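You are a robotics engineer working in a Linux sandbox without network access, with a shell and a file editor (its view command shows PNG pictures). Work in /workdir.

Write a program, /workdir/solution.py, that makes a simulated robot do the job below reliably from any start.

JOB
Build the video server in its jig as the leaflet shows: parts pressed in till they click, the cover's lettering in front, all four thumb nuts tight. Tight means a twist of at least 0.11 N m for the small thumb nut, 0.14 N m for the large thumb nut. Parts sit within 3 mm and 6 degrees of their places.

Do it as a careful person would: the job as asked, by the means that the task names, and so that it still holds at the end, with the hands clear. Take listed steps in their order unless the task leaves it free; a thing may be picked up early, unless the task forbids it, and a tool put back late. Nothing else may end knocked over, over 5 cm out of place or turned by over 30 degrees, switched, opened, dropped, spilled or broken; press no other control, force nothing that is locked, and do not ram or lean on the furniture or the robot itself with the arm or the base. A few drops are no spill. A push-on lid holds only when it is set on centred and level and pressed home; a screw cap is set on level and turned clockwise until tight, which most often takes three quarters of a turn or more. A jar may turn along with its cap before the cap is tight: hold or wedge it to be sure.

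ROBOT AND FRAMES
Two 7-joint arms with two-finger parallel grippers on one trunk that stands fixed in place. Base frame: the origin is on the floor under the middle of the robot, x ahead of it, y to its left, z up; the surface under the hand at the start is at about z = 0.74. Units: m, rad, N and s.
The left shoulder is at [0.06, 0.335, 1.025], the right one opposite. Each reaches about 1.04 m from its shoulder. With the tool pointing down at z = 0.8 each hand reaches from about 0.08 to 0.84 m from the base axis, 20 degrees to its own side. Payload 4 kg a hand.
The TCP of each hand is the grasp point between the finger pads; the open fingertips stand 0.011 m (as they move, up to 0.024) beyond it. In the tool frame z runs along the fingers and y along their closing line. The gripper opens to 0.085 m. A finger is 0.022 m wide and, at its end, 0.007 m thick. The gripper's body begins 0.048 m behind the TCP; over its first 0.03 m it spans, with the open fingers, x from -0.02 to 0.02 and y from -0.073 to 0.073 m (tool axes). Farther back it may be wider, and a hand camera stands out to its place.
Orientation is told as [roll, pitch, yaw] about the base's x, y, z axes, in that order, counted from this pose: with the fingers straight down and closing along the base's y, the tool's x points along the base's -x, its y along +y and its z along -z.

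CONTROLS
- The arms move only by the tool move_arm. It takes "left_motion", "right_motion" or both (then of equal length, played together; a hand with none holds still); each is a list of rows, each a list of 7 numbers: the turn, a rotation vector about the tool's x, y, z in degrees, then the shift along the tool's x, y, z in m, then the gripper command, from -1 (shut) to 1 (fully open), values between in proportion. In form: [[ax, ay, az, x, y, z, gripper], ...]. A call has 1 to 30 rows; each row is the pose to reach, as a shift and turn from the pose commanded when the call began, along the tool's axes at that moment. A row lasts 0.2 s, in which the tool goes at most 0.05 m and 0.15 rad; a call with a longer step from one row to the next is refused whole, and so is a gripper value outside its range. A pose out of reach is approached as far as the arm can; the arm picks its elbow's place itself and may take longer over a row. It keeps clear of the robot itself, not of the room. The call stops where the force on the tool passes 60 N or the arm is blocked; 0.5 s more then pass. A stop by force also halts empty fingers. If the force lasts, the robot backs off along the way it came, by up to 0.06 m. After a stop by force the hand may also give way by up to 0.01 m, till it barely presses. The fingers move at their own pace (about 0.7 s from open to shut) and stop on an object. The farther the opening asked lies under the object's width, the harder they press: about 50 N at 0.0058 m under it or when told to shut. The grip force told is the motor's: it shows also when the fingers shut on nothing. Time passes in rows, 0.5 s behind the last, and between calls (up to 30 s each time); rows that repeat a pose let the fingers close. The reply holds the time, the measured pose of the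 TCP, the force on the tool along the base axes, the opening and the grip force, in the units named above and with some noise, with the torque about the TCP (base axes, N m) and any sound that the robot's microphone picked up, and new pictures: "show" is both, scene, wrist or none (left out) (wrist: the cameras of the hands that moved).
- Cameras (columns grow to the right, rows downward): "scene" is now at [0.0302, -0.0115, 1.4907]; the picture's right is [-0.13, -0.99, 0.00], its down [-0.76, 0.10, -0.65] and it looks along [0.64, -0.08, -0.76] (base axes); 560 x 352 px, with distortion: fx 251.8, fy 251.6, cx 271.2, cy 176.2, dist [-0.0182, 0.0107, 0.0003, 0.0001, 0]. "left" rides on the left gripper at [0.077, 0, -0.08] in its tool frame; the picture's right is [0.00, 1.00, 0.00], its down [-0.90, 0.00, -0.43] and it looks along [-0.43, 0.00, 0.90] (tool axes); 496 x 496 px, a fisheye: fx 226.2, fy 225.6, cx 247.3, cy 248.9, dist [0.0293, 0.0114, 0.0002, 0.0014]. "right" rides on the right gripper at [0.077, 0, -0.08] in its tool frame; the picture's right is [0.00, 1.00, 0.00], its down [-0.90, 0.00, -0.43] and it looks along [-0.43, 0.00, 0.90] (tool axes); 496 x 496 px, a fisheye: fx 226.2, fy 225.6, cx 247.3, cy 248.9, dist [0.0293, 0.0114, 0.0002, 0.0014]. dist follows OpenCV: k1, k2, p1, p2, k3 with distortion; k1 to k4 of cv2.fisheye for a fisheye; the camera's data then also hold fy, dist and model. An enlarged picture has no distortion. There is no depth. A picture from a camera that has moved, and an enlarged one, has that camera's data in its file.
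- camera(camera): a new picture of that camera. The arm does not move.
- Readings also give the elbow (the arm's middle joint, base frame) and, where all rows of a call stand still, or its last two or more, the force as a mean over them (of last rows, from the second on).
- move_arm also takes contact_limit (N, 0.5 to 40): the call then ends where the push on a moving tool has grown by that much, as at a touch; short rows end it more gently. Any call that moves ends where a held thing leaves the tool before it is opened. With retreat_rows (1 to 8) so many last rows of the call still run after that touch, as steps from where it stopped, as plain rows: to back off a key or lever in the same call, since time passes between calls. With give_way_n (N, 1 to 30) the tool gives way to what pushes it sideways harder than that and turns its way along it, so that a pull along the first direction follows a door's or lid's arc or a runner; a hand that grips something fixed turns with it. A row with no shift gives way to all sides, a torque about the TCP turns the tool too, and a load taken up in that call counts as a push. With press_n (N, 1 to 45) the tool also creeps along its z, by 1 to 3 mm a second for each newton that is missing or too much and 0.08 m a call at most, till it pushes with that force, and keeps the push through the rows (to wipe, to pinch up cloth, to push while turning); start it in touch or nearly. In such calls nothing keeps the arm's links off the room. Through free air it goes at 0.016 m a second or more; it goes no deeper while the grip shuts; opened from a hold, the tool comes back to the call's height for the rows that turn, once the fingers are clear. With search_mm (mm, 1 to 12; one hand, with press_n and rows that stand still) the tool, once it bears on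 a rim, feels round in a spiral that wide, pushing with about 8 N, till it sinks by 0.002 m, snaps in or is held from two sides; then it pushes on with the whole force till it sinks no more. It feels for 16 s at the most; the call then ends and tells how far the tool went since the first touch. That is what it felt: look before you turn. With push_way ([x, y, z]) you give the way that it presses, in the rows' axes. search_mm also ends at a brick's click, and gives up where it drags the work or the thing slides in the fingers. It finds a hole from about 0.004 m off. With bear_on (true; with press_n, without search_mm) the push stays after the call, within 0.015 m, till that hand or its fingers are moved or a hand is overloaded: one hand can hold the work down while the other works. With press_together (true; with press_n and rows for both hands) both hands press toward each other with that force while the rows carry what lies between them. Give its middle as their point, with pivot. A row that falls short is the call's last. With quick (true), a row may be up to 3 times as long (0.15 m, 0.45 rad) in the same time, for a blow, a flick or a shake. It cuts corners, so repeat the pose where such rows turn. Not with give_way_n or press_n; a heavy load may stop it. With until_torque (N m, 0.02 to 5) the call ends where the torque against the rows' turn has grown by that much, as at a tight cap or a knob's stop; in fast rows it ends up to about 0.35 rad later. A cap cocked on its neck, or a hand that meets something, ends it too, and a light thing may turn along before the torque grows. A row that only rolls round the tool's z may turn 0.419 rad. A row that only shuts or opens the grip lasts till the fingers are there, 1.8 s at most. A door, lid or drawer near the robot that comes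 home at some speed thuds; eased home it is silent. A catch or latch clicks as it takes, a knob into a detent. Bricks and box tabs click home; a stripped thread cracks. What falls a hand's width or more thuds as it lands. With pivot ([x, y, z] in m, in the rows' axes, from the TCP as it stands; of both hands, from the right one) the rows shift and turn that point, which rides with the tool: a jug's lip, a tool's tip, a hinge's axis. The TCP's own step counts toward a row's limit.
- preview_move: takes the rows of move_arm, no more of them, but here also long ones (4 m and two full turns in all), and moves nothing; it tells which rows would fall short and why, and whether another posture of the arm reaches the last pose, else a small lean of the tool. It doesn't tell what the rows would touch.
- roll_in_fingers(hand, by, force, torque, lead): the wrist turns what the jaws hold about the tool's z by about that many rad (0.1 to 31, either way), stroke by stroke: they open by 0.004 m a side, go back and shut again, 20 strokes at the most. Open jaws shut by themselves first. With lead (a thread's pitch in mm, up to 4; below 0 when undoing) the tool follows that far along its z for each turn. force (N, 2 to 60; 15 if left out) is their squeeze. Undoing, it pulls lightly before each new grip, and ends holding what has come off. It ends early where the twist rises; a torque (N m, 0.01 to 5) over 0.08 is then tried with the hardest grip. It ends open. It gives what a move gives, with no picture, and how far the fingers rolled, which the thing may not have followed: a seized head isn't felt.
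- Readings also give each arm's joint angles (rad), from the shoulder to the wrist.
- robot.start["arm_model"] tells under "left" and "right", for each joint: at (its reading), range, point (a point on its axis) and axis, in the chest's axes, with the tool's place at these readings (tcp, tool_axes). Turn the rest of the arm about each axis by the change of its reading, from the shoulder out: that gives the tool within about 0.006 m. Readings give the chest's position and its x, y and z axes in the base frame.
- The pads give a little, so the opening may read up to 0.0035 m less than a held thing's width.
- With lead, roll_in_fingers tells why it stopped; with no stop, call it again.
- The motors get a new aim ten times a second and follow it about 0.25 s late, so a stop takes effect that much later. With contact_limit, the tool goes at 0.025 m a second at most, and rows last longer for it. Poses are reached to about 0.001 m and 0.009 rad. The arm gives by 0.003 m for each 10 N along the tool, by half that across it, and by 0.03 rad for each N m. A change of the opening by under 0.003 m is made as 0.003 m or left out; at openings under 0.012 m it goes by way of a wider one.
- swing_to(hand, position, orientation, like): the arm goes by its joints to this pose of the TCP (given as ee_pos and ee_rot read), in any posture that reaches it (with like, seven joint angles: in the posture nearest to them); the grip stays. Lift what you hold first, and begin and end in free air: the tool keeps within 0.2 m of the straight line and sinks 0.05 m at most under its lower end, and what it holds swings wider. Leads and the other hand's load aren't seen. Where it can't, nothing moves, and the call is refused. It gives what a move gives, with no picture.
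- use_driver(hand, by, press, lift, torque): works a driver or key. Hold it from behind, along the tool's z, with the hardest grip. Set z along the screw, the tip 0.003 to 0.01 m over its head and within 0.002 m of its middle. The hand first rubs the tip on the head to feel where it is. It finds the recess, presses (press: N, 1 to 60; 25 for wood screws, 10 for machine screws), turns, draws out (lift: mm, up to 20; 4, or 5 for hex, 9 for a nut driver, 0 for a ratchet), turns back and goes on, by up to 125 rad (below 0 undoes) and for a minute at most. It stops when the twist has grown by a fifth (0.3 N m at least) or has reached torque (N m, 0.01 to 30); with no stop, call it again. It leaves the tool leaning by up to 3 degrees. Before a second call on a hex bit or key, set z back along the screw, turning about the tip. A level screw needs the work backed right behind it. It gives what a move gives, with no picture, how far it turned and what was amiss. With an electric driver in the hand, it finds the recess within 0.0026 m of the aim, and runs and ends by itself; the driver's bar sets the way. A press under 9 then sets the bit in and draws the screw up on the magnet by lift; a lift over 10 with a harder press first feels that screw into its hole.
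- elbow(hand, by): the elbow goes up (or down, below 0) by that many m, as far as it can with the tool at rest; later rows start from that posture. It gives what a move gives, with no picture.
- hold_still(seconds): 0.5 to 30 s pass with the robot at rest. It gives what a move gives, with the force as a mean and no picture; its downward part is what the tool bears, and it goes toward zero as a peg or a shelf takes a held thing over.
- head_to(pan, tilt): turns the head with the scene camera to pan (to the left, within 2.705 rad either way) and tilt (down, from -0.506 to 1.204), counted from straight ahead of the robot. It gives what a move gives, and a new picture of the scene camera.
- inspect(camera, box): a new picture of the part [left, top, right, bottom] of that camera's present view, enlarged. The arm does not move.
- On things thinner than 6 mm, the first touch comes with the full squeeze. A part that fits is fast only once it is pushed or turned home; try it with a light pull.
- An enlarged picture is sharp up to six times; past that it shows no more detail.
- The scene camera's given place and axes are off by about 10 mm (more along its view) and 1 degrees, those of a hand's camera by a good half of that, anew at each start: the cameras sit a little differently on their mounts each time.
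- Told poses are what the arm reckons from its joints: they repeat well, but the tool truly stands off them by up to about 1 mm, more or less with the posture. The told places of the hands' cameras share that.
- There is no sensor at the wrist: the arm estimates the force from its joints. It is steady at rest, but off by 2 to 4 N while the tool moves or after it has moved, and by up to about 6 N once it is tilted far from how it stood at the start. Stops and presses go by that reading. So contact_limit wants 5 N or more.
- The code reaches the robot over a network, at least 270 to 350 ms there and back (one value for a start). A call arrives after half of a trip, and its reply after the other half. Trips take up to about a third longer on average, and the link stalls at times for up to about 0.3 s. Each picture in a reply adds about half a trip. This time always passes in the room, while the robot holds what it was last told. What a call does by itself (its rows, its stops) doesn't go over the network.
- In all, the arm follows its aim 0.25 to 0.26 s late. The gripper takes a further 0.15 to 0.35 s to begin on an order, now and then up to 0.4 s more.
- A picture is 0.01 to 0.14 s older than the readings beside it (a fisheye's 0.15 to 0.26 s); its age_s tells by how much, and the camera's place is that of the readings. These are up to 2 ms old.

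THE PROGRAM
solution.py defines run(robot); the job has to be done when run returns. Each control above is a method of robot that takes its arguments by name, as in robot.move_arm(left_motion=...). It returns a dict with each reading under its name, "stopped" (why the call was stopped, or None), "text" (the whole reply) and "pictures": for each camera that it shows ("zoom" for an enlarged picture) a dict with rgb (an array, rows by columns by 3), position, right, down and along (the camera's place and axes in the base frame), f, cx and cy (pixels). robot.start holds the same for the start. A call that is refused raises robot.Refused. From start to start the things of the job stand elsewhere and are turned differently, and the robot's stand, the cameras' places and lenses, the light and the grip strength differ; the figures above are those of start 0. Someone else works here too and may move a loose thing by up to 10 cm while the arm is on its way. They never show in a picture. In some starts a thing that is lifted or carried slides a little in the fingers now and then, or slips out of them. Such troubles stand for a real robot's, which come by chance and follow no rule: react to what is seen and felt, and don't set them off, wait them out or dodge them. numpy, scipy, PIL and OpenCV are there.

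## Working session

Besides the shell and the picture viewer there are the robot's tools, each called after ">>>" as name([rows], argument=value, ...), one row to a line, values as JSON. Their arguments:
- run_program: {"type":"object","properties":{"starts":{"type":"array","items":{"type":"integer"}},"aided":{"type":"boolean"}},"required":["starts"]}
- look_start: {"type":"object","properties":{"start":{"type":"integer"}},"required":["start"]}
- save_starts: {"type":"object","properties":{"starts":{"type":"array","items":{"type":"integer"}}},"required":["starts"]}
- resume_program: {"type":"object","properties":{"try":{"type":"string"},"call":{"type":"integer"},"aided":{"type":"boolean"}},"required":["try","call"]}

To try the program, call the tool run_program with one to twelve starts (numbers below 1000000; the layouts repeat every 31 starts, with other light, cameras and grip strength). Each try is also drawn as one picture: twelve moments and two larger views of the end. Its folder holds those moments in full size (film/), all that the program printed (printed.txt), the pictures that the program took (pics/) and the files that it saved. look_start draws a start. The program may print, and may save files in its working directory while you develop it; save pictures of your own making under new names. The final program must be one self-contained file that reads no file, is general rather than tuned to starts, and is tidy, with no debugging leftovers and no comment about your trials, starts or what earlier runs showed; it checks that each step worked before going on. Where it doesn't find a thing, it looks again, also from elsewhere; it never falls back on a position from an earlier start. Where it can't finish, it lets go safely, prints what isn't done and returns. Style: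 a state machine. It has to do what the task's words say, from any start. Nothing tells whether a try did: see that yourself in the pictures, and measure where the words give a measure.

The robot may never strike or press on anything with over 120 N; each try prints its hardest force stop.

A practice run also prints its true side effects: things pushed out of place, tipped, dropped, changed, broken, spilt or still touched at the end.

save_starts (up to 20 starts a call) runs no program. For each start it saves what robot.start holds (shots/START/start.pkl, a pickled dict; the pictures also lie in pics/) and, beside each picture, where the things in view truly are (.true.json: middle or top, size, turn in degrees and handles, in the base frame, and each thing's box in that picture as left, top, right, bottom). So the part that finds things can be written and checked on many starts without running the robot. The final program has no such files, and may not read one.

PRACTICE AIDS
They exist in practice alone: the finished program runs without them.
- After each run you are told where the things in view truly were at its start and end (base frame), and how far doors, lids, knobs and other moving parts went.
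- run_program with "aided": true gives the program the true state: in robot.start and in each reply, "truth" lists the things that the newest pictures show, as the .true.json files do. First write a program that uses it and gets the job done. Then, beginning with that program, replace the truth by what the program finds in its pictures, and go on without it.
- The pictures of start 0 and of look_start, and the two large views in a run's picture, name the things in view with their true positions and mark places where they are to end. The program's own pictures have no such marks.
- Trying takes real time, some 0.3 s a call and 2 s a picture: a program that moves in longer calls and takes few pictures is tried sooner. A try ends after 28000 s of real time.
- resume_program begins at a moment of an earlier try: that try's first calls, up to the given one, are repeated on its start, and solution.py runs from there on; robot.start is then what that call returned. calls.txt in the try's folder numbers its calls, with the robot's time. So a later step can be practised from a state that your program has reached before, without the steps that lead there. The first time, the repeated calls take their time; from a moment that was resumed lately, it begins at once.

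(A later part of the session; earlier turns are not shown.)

```bash
cd /workdir && cat src/p_job.py; ls dev runs; cat dev/hook.py dev/build.py dev/lib.py dev/lg dev/sub.py
```

```text
# ---------------------------------------------------------------- the job

class Part:
    """One part of the kit: its seat in the chassis, and how far above that it first meets the server."""

    def __init__(self, kind, x, y, z, entry, twist=None):
        self.kind, self.seat, self.entry, self.twist = kind, spot(x, y, z), entry * MM, twist
        self.pose, self.last_place, self.seated, self.tries = None, None, False, 0

    def solid(self):
        return self.kind.solid.at(self.pose)

    def centre(self):
        return apply(self.pose, self.kind.middle)


def leaflet():
    return ([Part(BOARD, 0, 35, 10, 12)]
            + [Part(SMALL_NUT, x, y, 11.6, 10.4, twist=0.11) for x, y in STUDS[::-1]]
            + [Part(CARD, -8, -8, 11.6, 6.6), Part(POWER, 8, 76, 11.6, 4.9), Part(MEMORY, -42, 21, 11.6, 6.5),
               Part(SINK, -4, 35, 13.5, 4.5), Part(FAN, -4, 35, 33.5, 5), Part(CAGE, 0, -63, 3, 6),
               Part(DISK, 0, -78, 7.7, 25.3), Part(DISK, 0, -48, 7.7, 25.3), Part(COVER, 0, 0, 3, 95)]
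            + [Part(LARGE_NUT, x, y, 89, 9, twist=0.14) for x, y in POSTS])


PLAINEST_FIRST = (COVER, BOARD, CAGE, DISK, POWER, CARD, FAN, SINK, MEMORY, LARGE_NUT, SMALL_NUT)
SURVEY_SPOTS = ((10, 170), (160, 90), (160, 290), (0, 310))
EMPTY_HEIGHTS, CARRYING_HEIGHTS = (0.13, 0.17, 0.09, 0.06), (0.03, 0.05, 0.07, 0.1, 0.13, 0.17)
HOVER = 20 * MM
THREAD, PITCH = 5 * MM, 0.8 * MM


def patch(centre, radius):
    """Points that mark out a level round patch."""
    return centre + radius * np.array([[1, 0, 0], [-1, 0, 0], [0, 1, 0], [0, -1, 0], [0, 0, 0]])


class Job:
    def __init__(self, robot):
        self.robot = robot
        self.hands = [Hand(robot, 'right'), Hand(robot, 'left')]
        self.parts = leaflet()
        self.grasps = functools.lru_cache(None)(Grasps)
        self.kit = self.part = self.move = self.in_hand = None

    def run(self):
        state = self.set_up
        while state:
            try:
                state = state()
            except Trouble as trouble:
                state = self.recover(trouble)

    # what is known

    def server(self):
        return join([CHASSIS.solid] + [part.kind.solid.at(part.seat) for part in self.parts if part.seated])

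    def surroundings(self, without=None):
        loose = [part.solid() for part in self.parts
                 if part.pose is not None and not part.seated and part is not without]
        return join([FIXTURES.at(self.kit)] + loose)

    def scene(self, without=None):
        return self.surroundings(without) + self.server().at(self.kit)

    def nearest_hand(self, point):
        return min(self.hands, key=lambda hand: np.linalg.norm(point - hand.kinematics.shoulder))

    # getting about and looking

    def travel(self, hand, goal):
        for other in self.hands:
            if other is not hand and gap(other.pose, other.rest)[0] > 0.03:
                self.go(other, other.rest)
        self.go(hand, goal)

    def go(self, hand, goal):
        scene, heights = (self.scene(self.part), CARRYING_HEIGHTS) if hand.load else (self.scene(), EMPTY_HEIGHTS)
        path = hand.route(goal, scene, self.kit[2, 3] + np.array(heights))
        if path is None:
            raise Trouble('no clear way for the hand')
        if not hand.follow(path):
            raise Trouble('the hand did not get through')

    def view_of(self, hand, points, distance, slant, earlier=()):
        vantage = hand.vantage(points, distance, slant, self.scene(self.part), earlier)
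        if vantage is None:
            raise Trouble('no place to look from')
        self.travel(hand, vantage)
        return hand.look(points, 0.0)

    def recognise(self, part, views, least_merit):
        known = self.scene(part)
        evidences = [Evidence(view, known + view.hand) for view in views]
        found = detect(evidences, part.kind, known, seeds(evidences, part.kind, 6))
        note('recognise', part, found)
        part.pose = found[0][2] if found and found[0][0] > least_merit else None
        if part.pose is not None:
            part.last_place = part.centre()
        return part.pose is not None

    def two_views(self, centre, radius, distance, slant):
        hand, views = self.nearest_hand(centre), []
        for _ in range(2):
            views.append(self.view_of(hand, patch(centre, radius), distance, slant, views))
        return views

    def holding(self):
        move = self.move
        return move.hand.load is not None and move.hand.opening > max(0.4 * move.width, move.width - 4.5 * MM)

    def release(self, play, rise):
        hand = self.move.hand
        hand.set_opening(min(FULL_OPENING, self.move.width + 2 * play))
        hand.load = None
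        hand.move(hand.kinematics.within_reach(shifted(hand.pose, rise * UP)), step=0.015)

    # states

    def set_up(self):
        for hand in self.hands:
            hand.move(hand.rest)
        self.kit = find_kit(self.robot.camera(camera='scene')['pictures']['scene'])
        note('kit', self.kit)
        return self.tune_cameras

    def tune_cameras(self):
        for hand in self.hands:
            views = []
            for goal in tuning_poses(hand, self.kit):
                self.travel(hand, goal)
                views.append(hand.look(apply(self.kit, patch(np.zeros(3), 0.125) * [0.7, 1, 1]), 0.02))
            hand.cast = np.median([colour_cast(view, paints_seen(view, self.scene() + view.hand), 'mat')
                                   for view in views], 0)
            for view in views:
                view.cast = hand.cast
            hand.mount, kit, share = tune(views, hand.told_mount, self.kit)
            note('tuned', hand.name, kit, share)
            level = self.touch_floor(hand, kit)
            hand.mount, kit, share = tune(views, hand.told_mount, kit, level)
            note('tuned', hand.name, kit, share)
            if hand is self.hands[0]:
                self.kit = kit
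            hand.bias = (self.kit - kit)[:3, 3]
            hand.aim = hand.pose
        return self.survey

    def touch_floor(self, hand, kit):
        """The level of the chassis as the hand feels it."""
        hand.asked = 0.0
        floor = 2 * CHASSIS.solid.half[0, 2]
        touch = kit @ pose([0, -0.055, floor + tip_depth(0)], tool_rotation(-math.pi / 2))
        self.travel(hand, shifted(touch, 8 * MM * UP))
        hand.move(shifted(touch, -6 * MM * UP), step=MM, contact_limit=6)
        level = hand.pose[2, 3] - tip_depth(0) - floor
        note('touch', level, hand.force)
        hand.move(shifted(touch, 20 * MM * UP))
        hand.asked = FULL_OPENING
        return level

    def survey(self):
        views = []
        for hand in self.hands[::-1]:
            for x, y in SURVEY_SPOTS:
                centre = apply(self.kit, np.array([x, y * hand.kinematics.side, 0]) * MM)
                views.append(self.view_of(hand, patch(centre, 0.13), 0.31, 0.3))
        for kind in PLAINEST_FIRST:
            for part in self.parts:
                if part.kind is kind and part.pose is None and not part.seated:
                    self.recognise(part, views, 0.45)
        return self.choose

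    def choose(self):
        self.part = next((part for part in self.parts if not part.seated), None)
        return self.part and self.locate

    def locate(self):
        part = self.part
        if part.pose is None:
            return self.search
        radius = part.kind.radius
        if not self.recognise(part, self.two_views(part.centre(), 1.1 * radius + 0.025, max(0.18, 0.12 + 1.7 * radius), 0.45), 0.6):
            raise Trouble(f'the {part.kind.name} is not where it was')
        return self.plan

    def search(self):
        part = self.part
        if part.last_place is not None:
            place, part.last_place = part.last_place, None
            if self.recognise(part, self.two_views(place, 0.12 + 0.5 * part.kind.radius, 0.3, 0.3), 0.5):
                return self.locate
        self.survey()
        if part.pose is None:
            raise Trouble(f'the {part.kind.name} is nowhere to be seen')
        return self.locate

    def plan(self):
        part = self.part
        thread = THREAD if part.twist else 0.0
        targets = [Target(shifted(T, thread * UP), part.entry - thread + HOVER, coaxial=part.twist is not None)
                   for T in part.kind.alike(self.kit @ part.seat)]
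        grasps, scene = self.grasps(part.kind), self.scene(part)
        self.move = (plan_move(self.hands, grasps, part.pose, targets, scene)
                     or plan_move(self.hands, grasps, part.pose, places_aside(part.kind, part.pose, self.kit, scene), scene))
        note('plan', part, self.move)
        if self.move is None:
            raise Trouble(f'no way to hold the {part.kind.name}')
        return self.grip

    def grip(self):
        part, move, hand = self.part, self.move, self.move.hand
        scene, at = self.scene(part), part.pose @ move.tool
        openings = [min(FULL_OPENING, move.width + 2 * play * MM) for play in (10, 7, 4)]
        hand.asked = next((o for o in openings if gripper(o).at(at).clearance(scene) > 4 * MM), openings[-1])
        rise = part.solid().corners()[:, 2].max() - gripper(hand.asked).at(at).corners()[:, 2].min() + 12 * MM
        self.travel(hand, hand.kinematics.within_reach(shifted(at, rise * UP)))
        view = hand.look(part.solid().corners(), 0.2)
        share, T = fit([view], part.kind.solid, part.pose, scene, 3 * MM, (0.002, 0.002, 0.0004, 0.005, 0.005, 0.03))
        note('pregrasp', part, share, T, view)
        if share < 0.3 or part.kind.apart(T, part.pose)[0] > 4 * MM:
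            raise Trouble(f'the {part.kind.name} has moved')
        part.pose, at = T, T @ move.tool
        if not hand.follow([hand.kinematics.within_reach(T) for T in hand.path([shifted(at, rise * UP), at], 4 * MM)],
                           contact_limit=8):
            raise Trouble(f'the fingers met something on their way to the {part.kind.name}')
        hand.set_opening(max(0.0, move.width - 7 * MM))
        note('gripped', part, hand.opening, move.width)
        if not -4.5 * MM < hand.opening - move.width < 2 * MM:
            raise Trouble(f'the fingers missed the {part.kind.name}')
        self.in_hand = inverse(move.tool)
        hand.load = part.kind.solid.at(self.in_hand)
        hand.move(shifted(at, 12 * MM * UP), step=4 * MM)
        return self.align

    def align(self):
        part, move, hand = self.part, self.move, self.move.hand
        seat = inverse(self.kit) @ move.target.pose
        self.travel(hand, shifted(move.target.pose @ inverse(self.in_hand), move.target.rise * UP))
        held = hand.load.at(hand.pose)
        points = np.r_[held.corners(), part.kind.solid.at(move.target.pose).corners()]
        view = hand.look(np.r_[points, patch(move.target.pose[:3, 3], 0.04)], 0.05)
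        share, T = fit([view], part.kind.solid, view.tool @ self.in_hand, self.scene(part), 3 * MM,
                       (0.001, 0.0004, 0.0005, 0.004, 0.01, 0.004), view.tool @ pose([0, 0, tip_depth(move.width) - 5 * MM]))
        before, self.in_hand = self.in_hand, inverse(view.tool) @ T
        hand.load = part.kind.solid.at(self.in_hand)
        if move.target.aside:
            note('align', part, share, before, 0, self.kit, view)
            return self.set_aside
        met, kit = fit([view], self.server(), self.kit, self.surroundings(part) + part.kind.solid.at(T), 3 * MM,
                       (0.001, 0.001, 0.0005, 0.002, 0.002, 0.005), move.target.pose)
        note('align', part, share, before, met, kit, view)
        if met > 0.35:
            self.kit = kit
        move.target.pose = self.kit @ seat
        return self.insert

    def set_aside(self):
        part, move, hand = self.part, self.move, self.move.hand
        home = move.target.pose @ inverse(self.in_hand)
        hand.settle(shifted(home, 6 * MM * UP))
        hand.move(shifted(home, -2 * MM * UP), step=MM, contact_limit=5)
        note('down', part, 0, offset(hand.pose, home))
        part.pose = shifted(move.target.pose, (hand.pose - home)[:3, 3] * [1, 1, 0])
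        self.release(6 * MM, 45 * MM)
        return self.locate

    def insert(self):
        part, move, hand = self.part, self.move, self.move.hand
        home = move.target.pose @ inverse(self.in_hand)
        down = (home[:3, :3].T @ -UP).tolist()

        def height():
            return (hand.pose - home)[2, 3]

        entry = move.target.rise - HOVER
        hand.settle(shifted(home, move.target.rise * UP))
        hand.move(shifted(home, (entry + 4 * MM) * UP), step=5 * MM, contact_limit=8)
        hand.move(shifted(home, -3 * MM * UP), step=2 * MM, contact_limit=8)
        note('down', part, height(), offset(hand.pose, home))
        if height() > entry - 1.5 * MM:
            hand.send([hand.aim] * 3, press_n=12, search_mm=4, push_way=down)
            note('searched', part, height(), offset(hand.pose, home))
        if part.twist:
            return self.screw
        for force in () if part.kind is BOARD else (12, 24, 36, 45):
            hand.send([hand.aim] * 5, press_n=force, push_way=down)
            note('pressed', part, height(), offset(hand.pose, home))
            if 'click' in hand.reply.get('heard', ''):
                break
        part.pose = move.target.pose
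        self.release(2 * MM, 25 * MM)
        return self.check

    def screw(self):
        part, move, hand = self.part, self.move, self.move.hand
        part.pose = pose(np.r_[(hand.pose @ self.in_hand)[:2, 3], (self.kit @ part.seat)[2, 3]])
        wide = move.width + 6 * MM
        hand.set_opening(wide)
        hand.load = None
        hand.settle(shifted(hand.pose, 8 * MM * UP))
        start, angle = free_turn(hand, part.pose, part.kind, self.scene(part))
        note('stroke', start, angle)
        self.go(hand, shifted(start, 8 * MM * UP))
        hand.settle(start)
        run_down = 2 * math.pi * THREAD / PITCH - 2
        count = math.ceil(run_down / angle)
        for _ in range(count):
            hand.stroke(run_down / count, move.width - 2.5 * MM, wide)
            note('turned', offset(hand.pose, start)[:3] * 1000, hand.force)
        for attempt in range(8):
            hand.call(self.robot.roll_in_fingers, hand=hand.name, by=angle, lead=PITCH / MM, torque=2 * part.twist)
            note('rolled', part, 0, offset(hand.pose, start))
            if hand.reply['stopped'] and hand.reply['fingers rolled'] < 0.3:
                break
            hand.roll(turn_of(inverse(hand.aim) @ start)[2])
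        hand.move(shifted(hand.aim, 25 * MM * UP), step=0.01)
        return self.check

    def check(self):
        part, hand = self.part, self.move.hand
        view = hand.look(np.r_[part.solid().corners(), patch(part.centre(), 0.04)], 0.05)
        share, T = fit([view], part.kind.solid, part.pose, self.scene(part), 3 * MM, (0.001, 0.001, 0.003, 0.02, 0.02, 0.02))
        note('check', part, share, T, view)
        part.seated, self.move = True, None
< truncated lines 328-339 >
...* MM * UP))
            return self.align
        if hand.load is not None:
            self.part.pose, self.part.last_place = None, np.r_[hand.pose[:2, 3], self.kit[2, 3]]
        self.release(4 * MM, 30 * MM)
        self.move = None
        return self.locate


def run(robot):
    Job(robot).run()
dev:
D19l.npy
D19r.npy
D19r2.npy
base.py
build.py
c1.py
cal10.pkl
cal19r.npy
d1.py
d2.py
d3.py
d4.py
e1.py
e2.py
e3.py
e4.py
found10.pkl
g1.py
g2.py
g3.py
g4.py
g5.py
gt10.pkl
hook.py
lg
lib.py
mont.py
p.py
sub.py
t.py
tones.pkl
x1.py

runs:
002_start1
003_start1
004_start1
005_start1
006_start2
007_start2
008_start19
009_start19
010_start0
010_start1
010_start10
010_start12
010_start16
010_start18
010_start3
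010_start4
010_start5
010_start8
011_start19
011_start2
011_start5
012_start2
013_start2
013_start5
014_start19
014_start2
015_start19
016_start19
017_start19
018_start19
019_start19
020_start19
021_start19
022_start19


# ======== development harness
import pickle, traceback, base64, zlib, time as _time
np.set_printoptions(precision=2, suppress=True, linewidth=250)
class Dev:
    job=None; log=None; calls=0; truth={}; views=[]; states={}; t=0
KINDS={k.name:k for k in PLAINEST_FIRST}
def L(*a):
    Dev.log.write(f'[{Dev.calls} {Dev.t:.0f}s] '+' '.join(str(x) for x in a)+'\n'); Dev.log.flush()
def mmdeg(o): return np.r_[o[:3]*1000,np.degrees(o[3:])]
def terr(part,T):
    c=apply(T,part.kind.middle); ts=[t for t in Dev.truth.get(part.kind.name,[])]
    if not ts: return ''
    t=min(ts,key=lambda t:np.linalg.norm(c-t['centre']))
    return f"err {(c-t['centre'])*1000} tilt {np.degrees(np.arccos(np.clip(T[2,2],-1,1))):.0f}/{t['tilt']}"
def note(what,*a):
    J=Dev.job
    if what=='recognise':
        part,found=a; L('#',what,part.kind.name,' '.join(f'{m:.2f}/{s:.2f}' for m,s,_ in found[:3]),terr(part,found[0][2]) if found else '')
    elif what=='plan':
        part,m=a
        L('# plan',part.kind.name,*((m.hand.name,'tool',m.tool[:3,3]*1000,'z',m.tool[:3,2],'y',m.tool[:3,1],'w',round(m.width*1000,1),'aside' if m.target.aside else '',(inverse(J.kit)@m.target.pose)[:3,3]*1000,'tilts',[round(float(np.degrees(np.arccos(-(T@m.tool)[2,2].clip(-1,1))))) for T in (part.pose,m.target.pose)]) if m else ('NONE',)))
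    elif what in('pregrasp','check'):
        part,share,T,v=a; L('#',what,part.kind.name,round(share,2),mmdeg(offset(T,part.pose)),terr(part,T))
    elif what=='align':
        part,share,before,met,kit,v=a; L('# align',part.kind.name,round(share,2),mmdeg(offset(J.in_hand,before)),'server',round(met,2),mmdeg(offset(kit,J.kit)))
    elif what in('down','searched','pressed','rolled'):
        L('#',what,a[0].kind.name,mmdeg(a[2]),'F',J.move.hand.force,'w',J.move.hand.opening)
    elif what=='turned':
        if PEEK and Dev.calls%3==0: J.robot.camera(camera=J.move.hand.name)
        t=min(Dev.truth.get(J.part.kind.name,[dict(centre=np.zeros(3),yaw=0)]),key=lambda t:np.linalg.norm(t['centre']-J.part.centre()))
        if PEEK or np.abs(a[0]).max()>1.2: L('# turned',*a,t['centre'],t['yaw'])
    else:
        L('#',what,*[x.kind.name if isinstance(x,Part) else (np.r_[x[:3,3]*1000,np.degrees(turn_of(x))] if isinstance(x,np.ndarray) and x.shape==(4,4) else round(x,4) if isinstance(x,float) else x) for x in a])
class Spy:
    def __init__(self,robot): self._r=robot; self.start=robot.start; self.Refused=robot.Refused
    def __getattr__(self,name):
        f=getattr(self._r,name)
        def call(**k):
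            r=f(**k); Dev.calls+=1; Dev.t=r.get('time_s',Dev.t)
            if Dev.t>LIMIT: raise SystemError('time limit')
            if r.get('truth'):
                by={}
                for t in r['truth']: by.setdefault(t['name'],[]).append(t)
                Dev.truth.update(by)
            opts={a:(np.round(b,2).tolist() if isinstance(b,list) else b) for a,b in k.items() if not a.endswith('_motion') and a not in('box','camera')}
            extra={a:b for a,b in r.items() if a not in self.start and a not in('pictures','truth') and not any(w in a for w in ('mean force','joints allow','times; it','taken','stopped in row'))}
            if r.get('stopped') or extra or name=='roll_in_fingers': L('   ',name,opts,(r.get('stopped') or '').replace('the force on the tool changed by as much as was asked','CONTACT').split('; the commanded')[0],extra or '')
            return r
        return call
_look=Hand.look
def look(self,points,border=0.1):
    v=_look(self,points,border); J=Dev.job
    Dev.views.append(dict(call=Dev.calls,state=Dev.state,hand=self.name,jpg=cv2.imencode('.png',v.rgb)[1],f=v.f,cx=v.centre[0],cy=v.centre[1],tool=v.tool,told=v.told,opening=self.opening,cast=self.cast,snap=snapshot(J),truth=dict(Dev.truth)))
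    return v
Hand.look=look
_follow=Hand.follow
def follow(self,path,**k):
    ok=_follow(self,path,**k)
    if not ok and not self.reply['stopped']: L('    short',self.name,mmdeg(offset(self.pose,path[-1])),self.reading('joint angles'),'margin',round(float(self.kinematics.margin(np.array(path)).min()),2))
    return ok
Hand.follow=follow
def snapshot(J):
    m=J.move
    return dict(job={k:v for k,v in J.__dict__.items() if k not in('robot','hands','parts','grasps','part','move')},part=J.parts.index(J.part) if J.part else None,
        parts=[{k:v for k,v in p.__dict__.items() if k in('pose','seated','tries','last_place')} for p in J.parts],
        hands=[{k:v for k,v in h.__dict__.items() if k in('bias','cast','told_mount','mount','asked')} for h in J.hands],loaded=[h.load is not None for h in J.hands],
        move=m and dict({k:v for k,v in m.__dict__.items() if k not in('hand','target')},hand=J.hands.index(m.hand),target=dict(m.target.__dict__)))
def restore(J,s):
    J.__dict__.update(s['job']); J.part=None if s['part'] is None else J.parts[s['part']]
    for p,d in zip(J.parts,s['parts']): p.__dict__.update(d)
    for h,d,l in zip(J.hands,s['hands'],s['loaded']): h.__dict__.update(d); h.load=J.part.kind.solid.at(J.in_hand) if l else None
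    if s['move']:
        J.move=Move.__new__(Move); J.move.__dict__.update(s['move']); J.move.hand=J.hands[s['move']['hand']]; J.move.target=Target(None,0); J.move.target.__dict__.update(s['move']['target'])
def run(robot):
    Dev.log=open('log.txt','w'); spy=Spy(robot); t0=_time.process_time(); first=robot.start
    if RESUME:
        R=pickle.loads(zlib.decompress(base64.b64decode(RESUME))); spy.start=R['start']; Dev.calls=R['call']
    else: R=None
    for t in first.get('truth',[]): Dev.truth.setdefault(t['name'],[]).append(t)
    base={k:v for k,v in spy.start.items() if k not in('pictures','truth')}
    base['pictures']={k:dict(v,rgb=np.zeros((v['rgb'].shape[0],1),np.uint8)) for k,v in spy.start['pictures'].items()}
    J=Dev.job=Job(spy); state=J.set_up
    if R:
        restore(J,R['snap']); state=getattr(J,R['state']); r=robot.hold_still(seconds=0.5); Dev.calls+=1
        for h in J.hands: h.reply=r; h.aim=h.pose
    try:
        while state:
            Dev.state=state.__name__; Dev.states[Dev.calls,Dev.state]=pickle.loads(pickle.dumps(snapshot(J)))
            if STOP and STOP(J,Dev.state): break
            L('==',Dev.state,J.part.kind.name if J.part else '')
            try: state=state()
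            except Trouble as t:
                L('!! TROUBLE',t); J.trouble=str(t); state=J.recover(t)
    except Exception:
        L(traceback.format_exc()); print(traceback.format_exc()[-600:])
    print('seated',sum(p.seated for p in J.parts),'calls',Dev.calls,'pics',len(Dev.views),'cpu',round(_time.process_time()-t0))
    pickle.dump(dict(views=Dev.views,states=Dev.states,start=base),open('dev.pkl','wb'))
_send=Hand.send
def send(self,poses,*a,**k):
    _send(self,poses,*a,**k); o=mmdeg(offset(self.pose,poses[-1]))
    if TRACE or (np.linalg.norm(o[:3])>2.2 and not self.reply['stopped'] and 'press_n' not in k): L('    off',self.name,len(poses),o,'F',self.force,'w',self.opening,self.reading('grasp_force'))
Hand.send=send
TRACE=False; PEEK=False
"""build.py [--stop expr] [--resume run call state] [--extra file]"""
import sys,glob,pickle,base64,zlib
a=sys.argv[1:]; src=''.join(open(f).read() for f in sorted(glob.glob('/workdir/src/*.py')))
tail='\nRESUME=None\nSTOP=None\nLIMIT=%s\n'%(a[a.index('--limit')+1] if '--limit' in a else 2500)
if '--stop' in a: tail+='STOP=lambda J,s: '+a[a.index('--stop')+1]+'\n'
if '--resume' in a:
    i=a.index('--resume'); D=pickle.load(open(f'/workdir/runs/{a[i+1]}/dev.pkl','rb')); call=int(a[i+2])
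    key=[k for k in D['states'] if k[0]==call and k[1]==a[i+3]][0]
    tail+='RESUME=%r\n'%base64.b64encode(zlib.compress(pickle.dumps(dict(start=D['start'],call=call,state=key[1],snap=D['states'][key]))))
if '--extra' in a: tail+=open(a[a.index('--extra')+1]).read()
open('/workdir/solution.py','w').write(src+open('/workdir/dev/hook.py').read()+tail)
import pickle,glob,sys,os,time
_ns=globals()
for _f in sorted(glob.glob('/workdir/src/*.py')): exec(compile(open(_f).read(),_f,'exec'),_ns)
np.set_printoptions(precision=4,suppress=True,linewidth=200)
def load(path):
    out=[]
    for o in pickle.load(open(path,'rb')):
        v=View(o,o['tool']@o['mount'],o['tool'],gripper(o['opening']).at(o['tool'])); v.o=o; v.name=o['name']; v.side=o['hand']; v.opening=o['opening']; v.mount=o['mount']; out.append(v)
    return out
def tile(ims,cols,path,size=None):
    ims=[cv2.resize(i,(size,size*i.shape[0]//i.shape[1]),interpolation=cv2.INTER_AREA if size<i.shape[1] else cv2.INTER_CUBIC) if size else i for i in ims]
    h=max(i.shape[0] for i in ims); w=max(i.shape[1] for i in ims); rows=(len(ims)+cols-1)//cols
    M=np.zeros((rows*h,cols*w,3),np.uint8)
    for k,i in enumerate(ims): M[k//cols*h:k//cols*h+i.shape[0],k%cols*w:k%cols*w+i.shape[1]]=i
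    cv2.imwrite(path,M[...,::-1])
def ortho(v,T,ax,off,x0,x1,y0,y1,res=0.00033,grid=0.01,gam=0.7):
    xs=np.arange(x0,x1,res); ys=np.arange(y0,y1,res); X,Y=np.meshgrid(xs,ys)
    P=np.zeros(X.shape+(3,)); P[...,ax[0]]=X; P[...,ax[1]]=Y; P[...,3-ax[0]-ax[1]]=off
    uv=v.project(apply(T,P)).astype(np.float32)
    im=cv2.remap(v.rgb,uv[...,0],uv[...,1],cv2.INTER_CUBIC)
    im=(255*(im/255.)**gam).astype(np.uint8)
    for x in np.arange(np.ceil(x0/grid)*grid,x1-res,grid):
        u=int(round((x-x0)/res)); im[::6,u]=(255,0,0); cv2.putText(im,f'{x*1000:.0f}',(u+2,12),0,0.35,(255,0,0),1)
    for y in np.arange(np.ceil(y0/grid)*grid,y1-res,grid):
        u=int(round((y-y0)/res)); im[u,::6]=(255,0,0); cv2.putText(im,f'{y*1000:.0f}',(2,u-2),0,0.35,(255,0,0),1)
    return im
def overlay(v,items,others=None,k=1.5,gam=0.7,spacing=5):
    im=cv2.resize((255*(v.rgb/255.)**gam).astype(np.uint8),None,fx=k,fy=k,interpolation=cv2.INTER_CUBIC)
    for j,(s,T) in enumerate(items):
        oth=[b.at(U) for i,(b,U) in enumerate(items) if i!=j]+([others] if others is not None else [])
        o=Outline(v,s,T,join(oth) if oth else None,spacing)
        for p in o.pixels:
            q=np.round(((p+0.5)*k-0.5)*16).astype(int); cv2.circle(im,(int(q[0]),int(q[1])),12,(255,0,0) if j%2==0 else (255,0,255),-1,cv2.LINE_AA,4)
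    return im
def geofit(views,build,par,T0,free,cal=None,reach=0.003,others=None,sig=1.0,pose_spread=(.01,.01,.01,.05,.05,.1),jit=0.0003,calfree=False,verbose=True):
    """fit geometry parameters (dict, mm), the pose and per-view jitter"""
    par=dict(par); n=len(views); names=list(free)
    D=np.eye(4) if cal is None else cal
    sp=np.r_[pose_spread,[0.01]*6 if calfree else [1e-7]*6,[jit]*(3*n)]
    def mk(i): 
        v=views[i]
        return lambda x:(shifted(v.tool@v.mount@nudged(D,x[6:12]),x[12+3*i:15+3*i]),nudged(T0,x[:6]))
    pl=[mk(i) for i in range(n)]
    x,sc=adjust([(v,build(**par),others,p) for v,p in zip(views,pl)],sp,reach)
    p0=dict(par)
    seen=lambda p,x:(lambda c,T:inverse(c)@T)(*p(x))
    for width in [1.2,0.8,0.8,0.6,0.5,0.4,0.4] if names else []:
        S=build(**par); dS=[build(**{**par,k:par[k]+0.01}) for k in names]
        O=[]
        for v,p in zip(views,pl):
            v.pose,T=p(x); scale=v.f/np.linalg.norm(T[:3,3]-v.pose[:3,3])
            o=Outline(v,S,T,others,4); o.search(seen(p,x),max(4,1.3*width*MM*scale)); 
            loc=np.einsum('ni,nij->nj',o.points-S.centre[o.owners],S.axes[o.owners])/S.half[o.owners]
            o.dp=np.stack([(d.centre[o.owners]+np.einsum('nij,nj->ni',d.axes[o.owners],loc*d.half[o.owners])-o.points)/0.01 for d in dS],2)
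            O.append((o,p,max(0.9,0.5*width*MM*scale)))
        for it in range(4):
            g=np.array([par[k]-p0[k] for k in names])
            A=np.diag(1/np.r_[sp,[sig]*len(names)]**2); b=-A@np.r_[x,g]
            for o,p,spread in O:
                now=seen(p,x); ap,tr,_=o.misfit(now,spread)
                ch=np.stack([offset(seen(p,x+st),now) for st in np.eye(len(x))*1e-6],1)/1e-6
                sl=o.slopes(now); J=np.c_[sl@ch,np.einsum('ni,nik->nk',sl[:,:3]@now[:3,:3],o.dp)]
                A+=J.T@(J*tr[:,None]); b+=J.T@(tr*ap)
            d=np.linalg.solve(A,b); x=x+d[:len(x)]
            for k,e in zip(names,d[len(x):]): par[k]+=e
            for o,p,_ in O: o.points=o.points+o.dp@d[len(x):]
        sc=np.concatenate([o.misfit(seen(p,x),1.3*s)[2] for o,p,s in O]).mean()
    for v,p in zip(views,pl): v.pose=p(x)[0]
    T=nudged(T0,x[:6])
    if verbose:
        print('score',round(sc,3),'pos',T[:3,3],'rot',np.degrees(turn_of(T)),'jit',np.round(np.abs(x[12:]).max()*1000,2))
        print({k:round(float(par[k]),2) for k in names})
    return par,T,nudged(D,x[6:12]),x
def load10(s):
    cal=pickle.load(open('/workdir/dev/cal10.pkl','rb')); V=load(f'/workdir/runs/010_start{s}/survey.pkl')
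    for v in V: v.pose=v.told=v.tool@cal[s,v.side][0]
    C=cal[s,'right'][1]
    for h in ('left','right'):
        cast=np.median([colour_cast(v,paints_seen(v,(FIXTURES+CHASSIS.solid).at(C)+v.hand),'mat') for v in V if v.side==h and v.name=='cal'],0)
        for v in V:
            if v.side==h: v.cast=cast
    return V,C
def note(*a): pass
def loadrun(name):
    D=pickle.load(open(f'/workdir/runs/{name}/dev.pkl','rb')); V=[]
    for o in D['views']:
        v=View(dict(o,rgb=cv2.imdecode(o['jpg'],1)),o['told'],o['tool'],gripper(o['opening']).at(o['tool']),o['cast']); v.o=o; v.call=o['call']; v.state=o['state']; V.append(v)
    return V,D
def jobat(D,snap):
    class R: start=D['start']
    J=Job(R); ns={}; src=open('/workdir/dev/hook.py').read(); exec(src[src.index('def restore'):src.index('def run(robot)')],_ns); restore(J,snap); return J
#!/bin/bash
# lg run from-regex [count]
sed -n "/$2/,\$p" /workdir/runs/$1/log.txt | grep '^\[' | grep -v '== \(choose\|plan\|align\|check\|insert\|grip\)' | cut -c1-${W:-260} | head -${3:-40}
def sub(f,a,b,n=1):
    f='/workdir/'+f; s=open(f).read(); assert a in s,(f,a); open(f,'w').write(s.replace(a,b) if n==0 else s.replace(a,b,n))
def between(f,a,b,new):
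    """replace from the start of a up to (not including) b; b=None: to the end"""
    f='/workdir/'+f; s=open(f).read(); i=s.index(a); j=len(s) if b is None else s.index(b,i+1); open(f,'w').write(s[:i]+new+s[j:])
```

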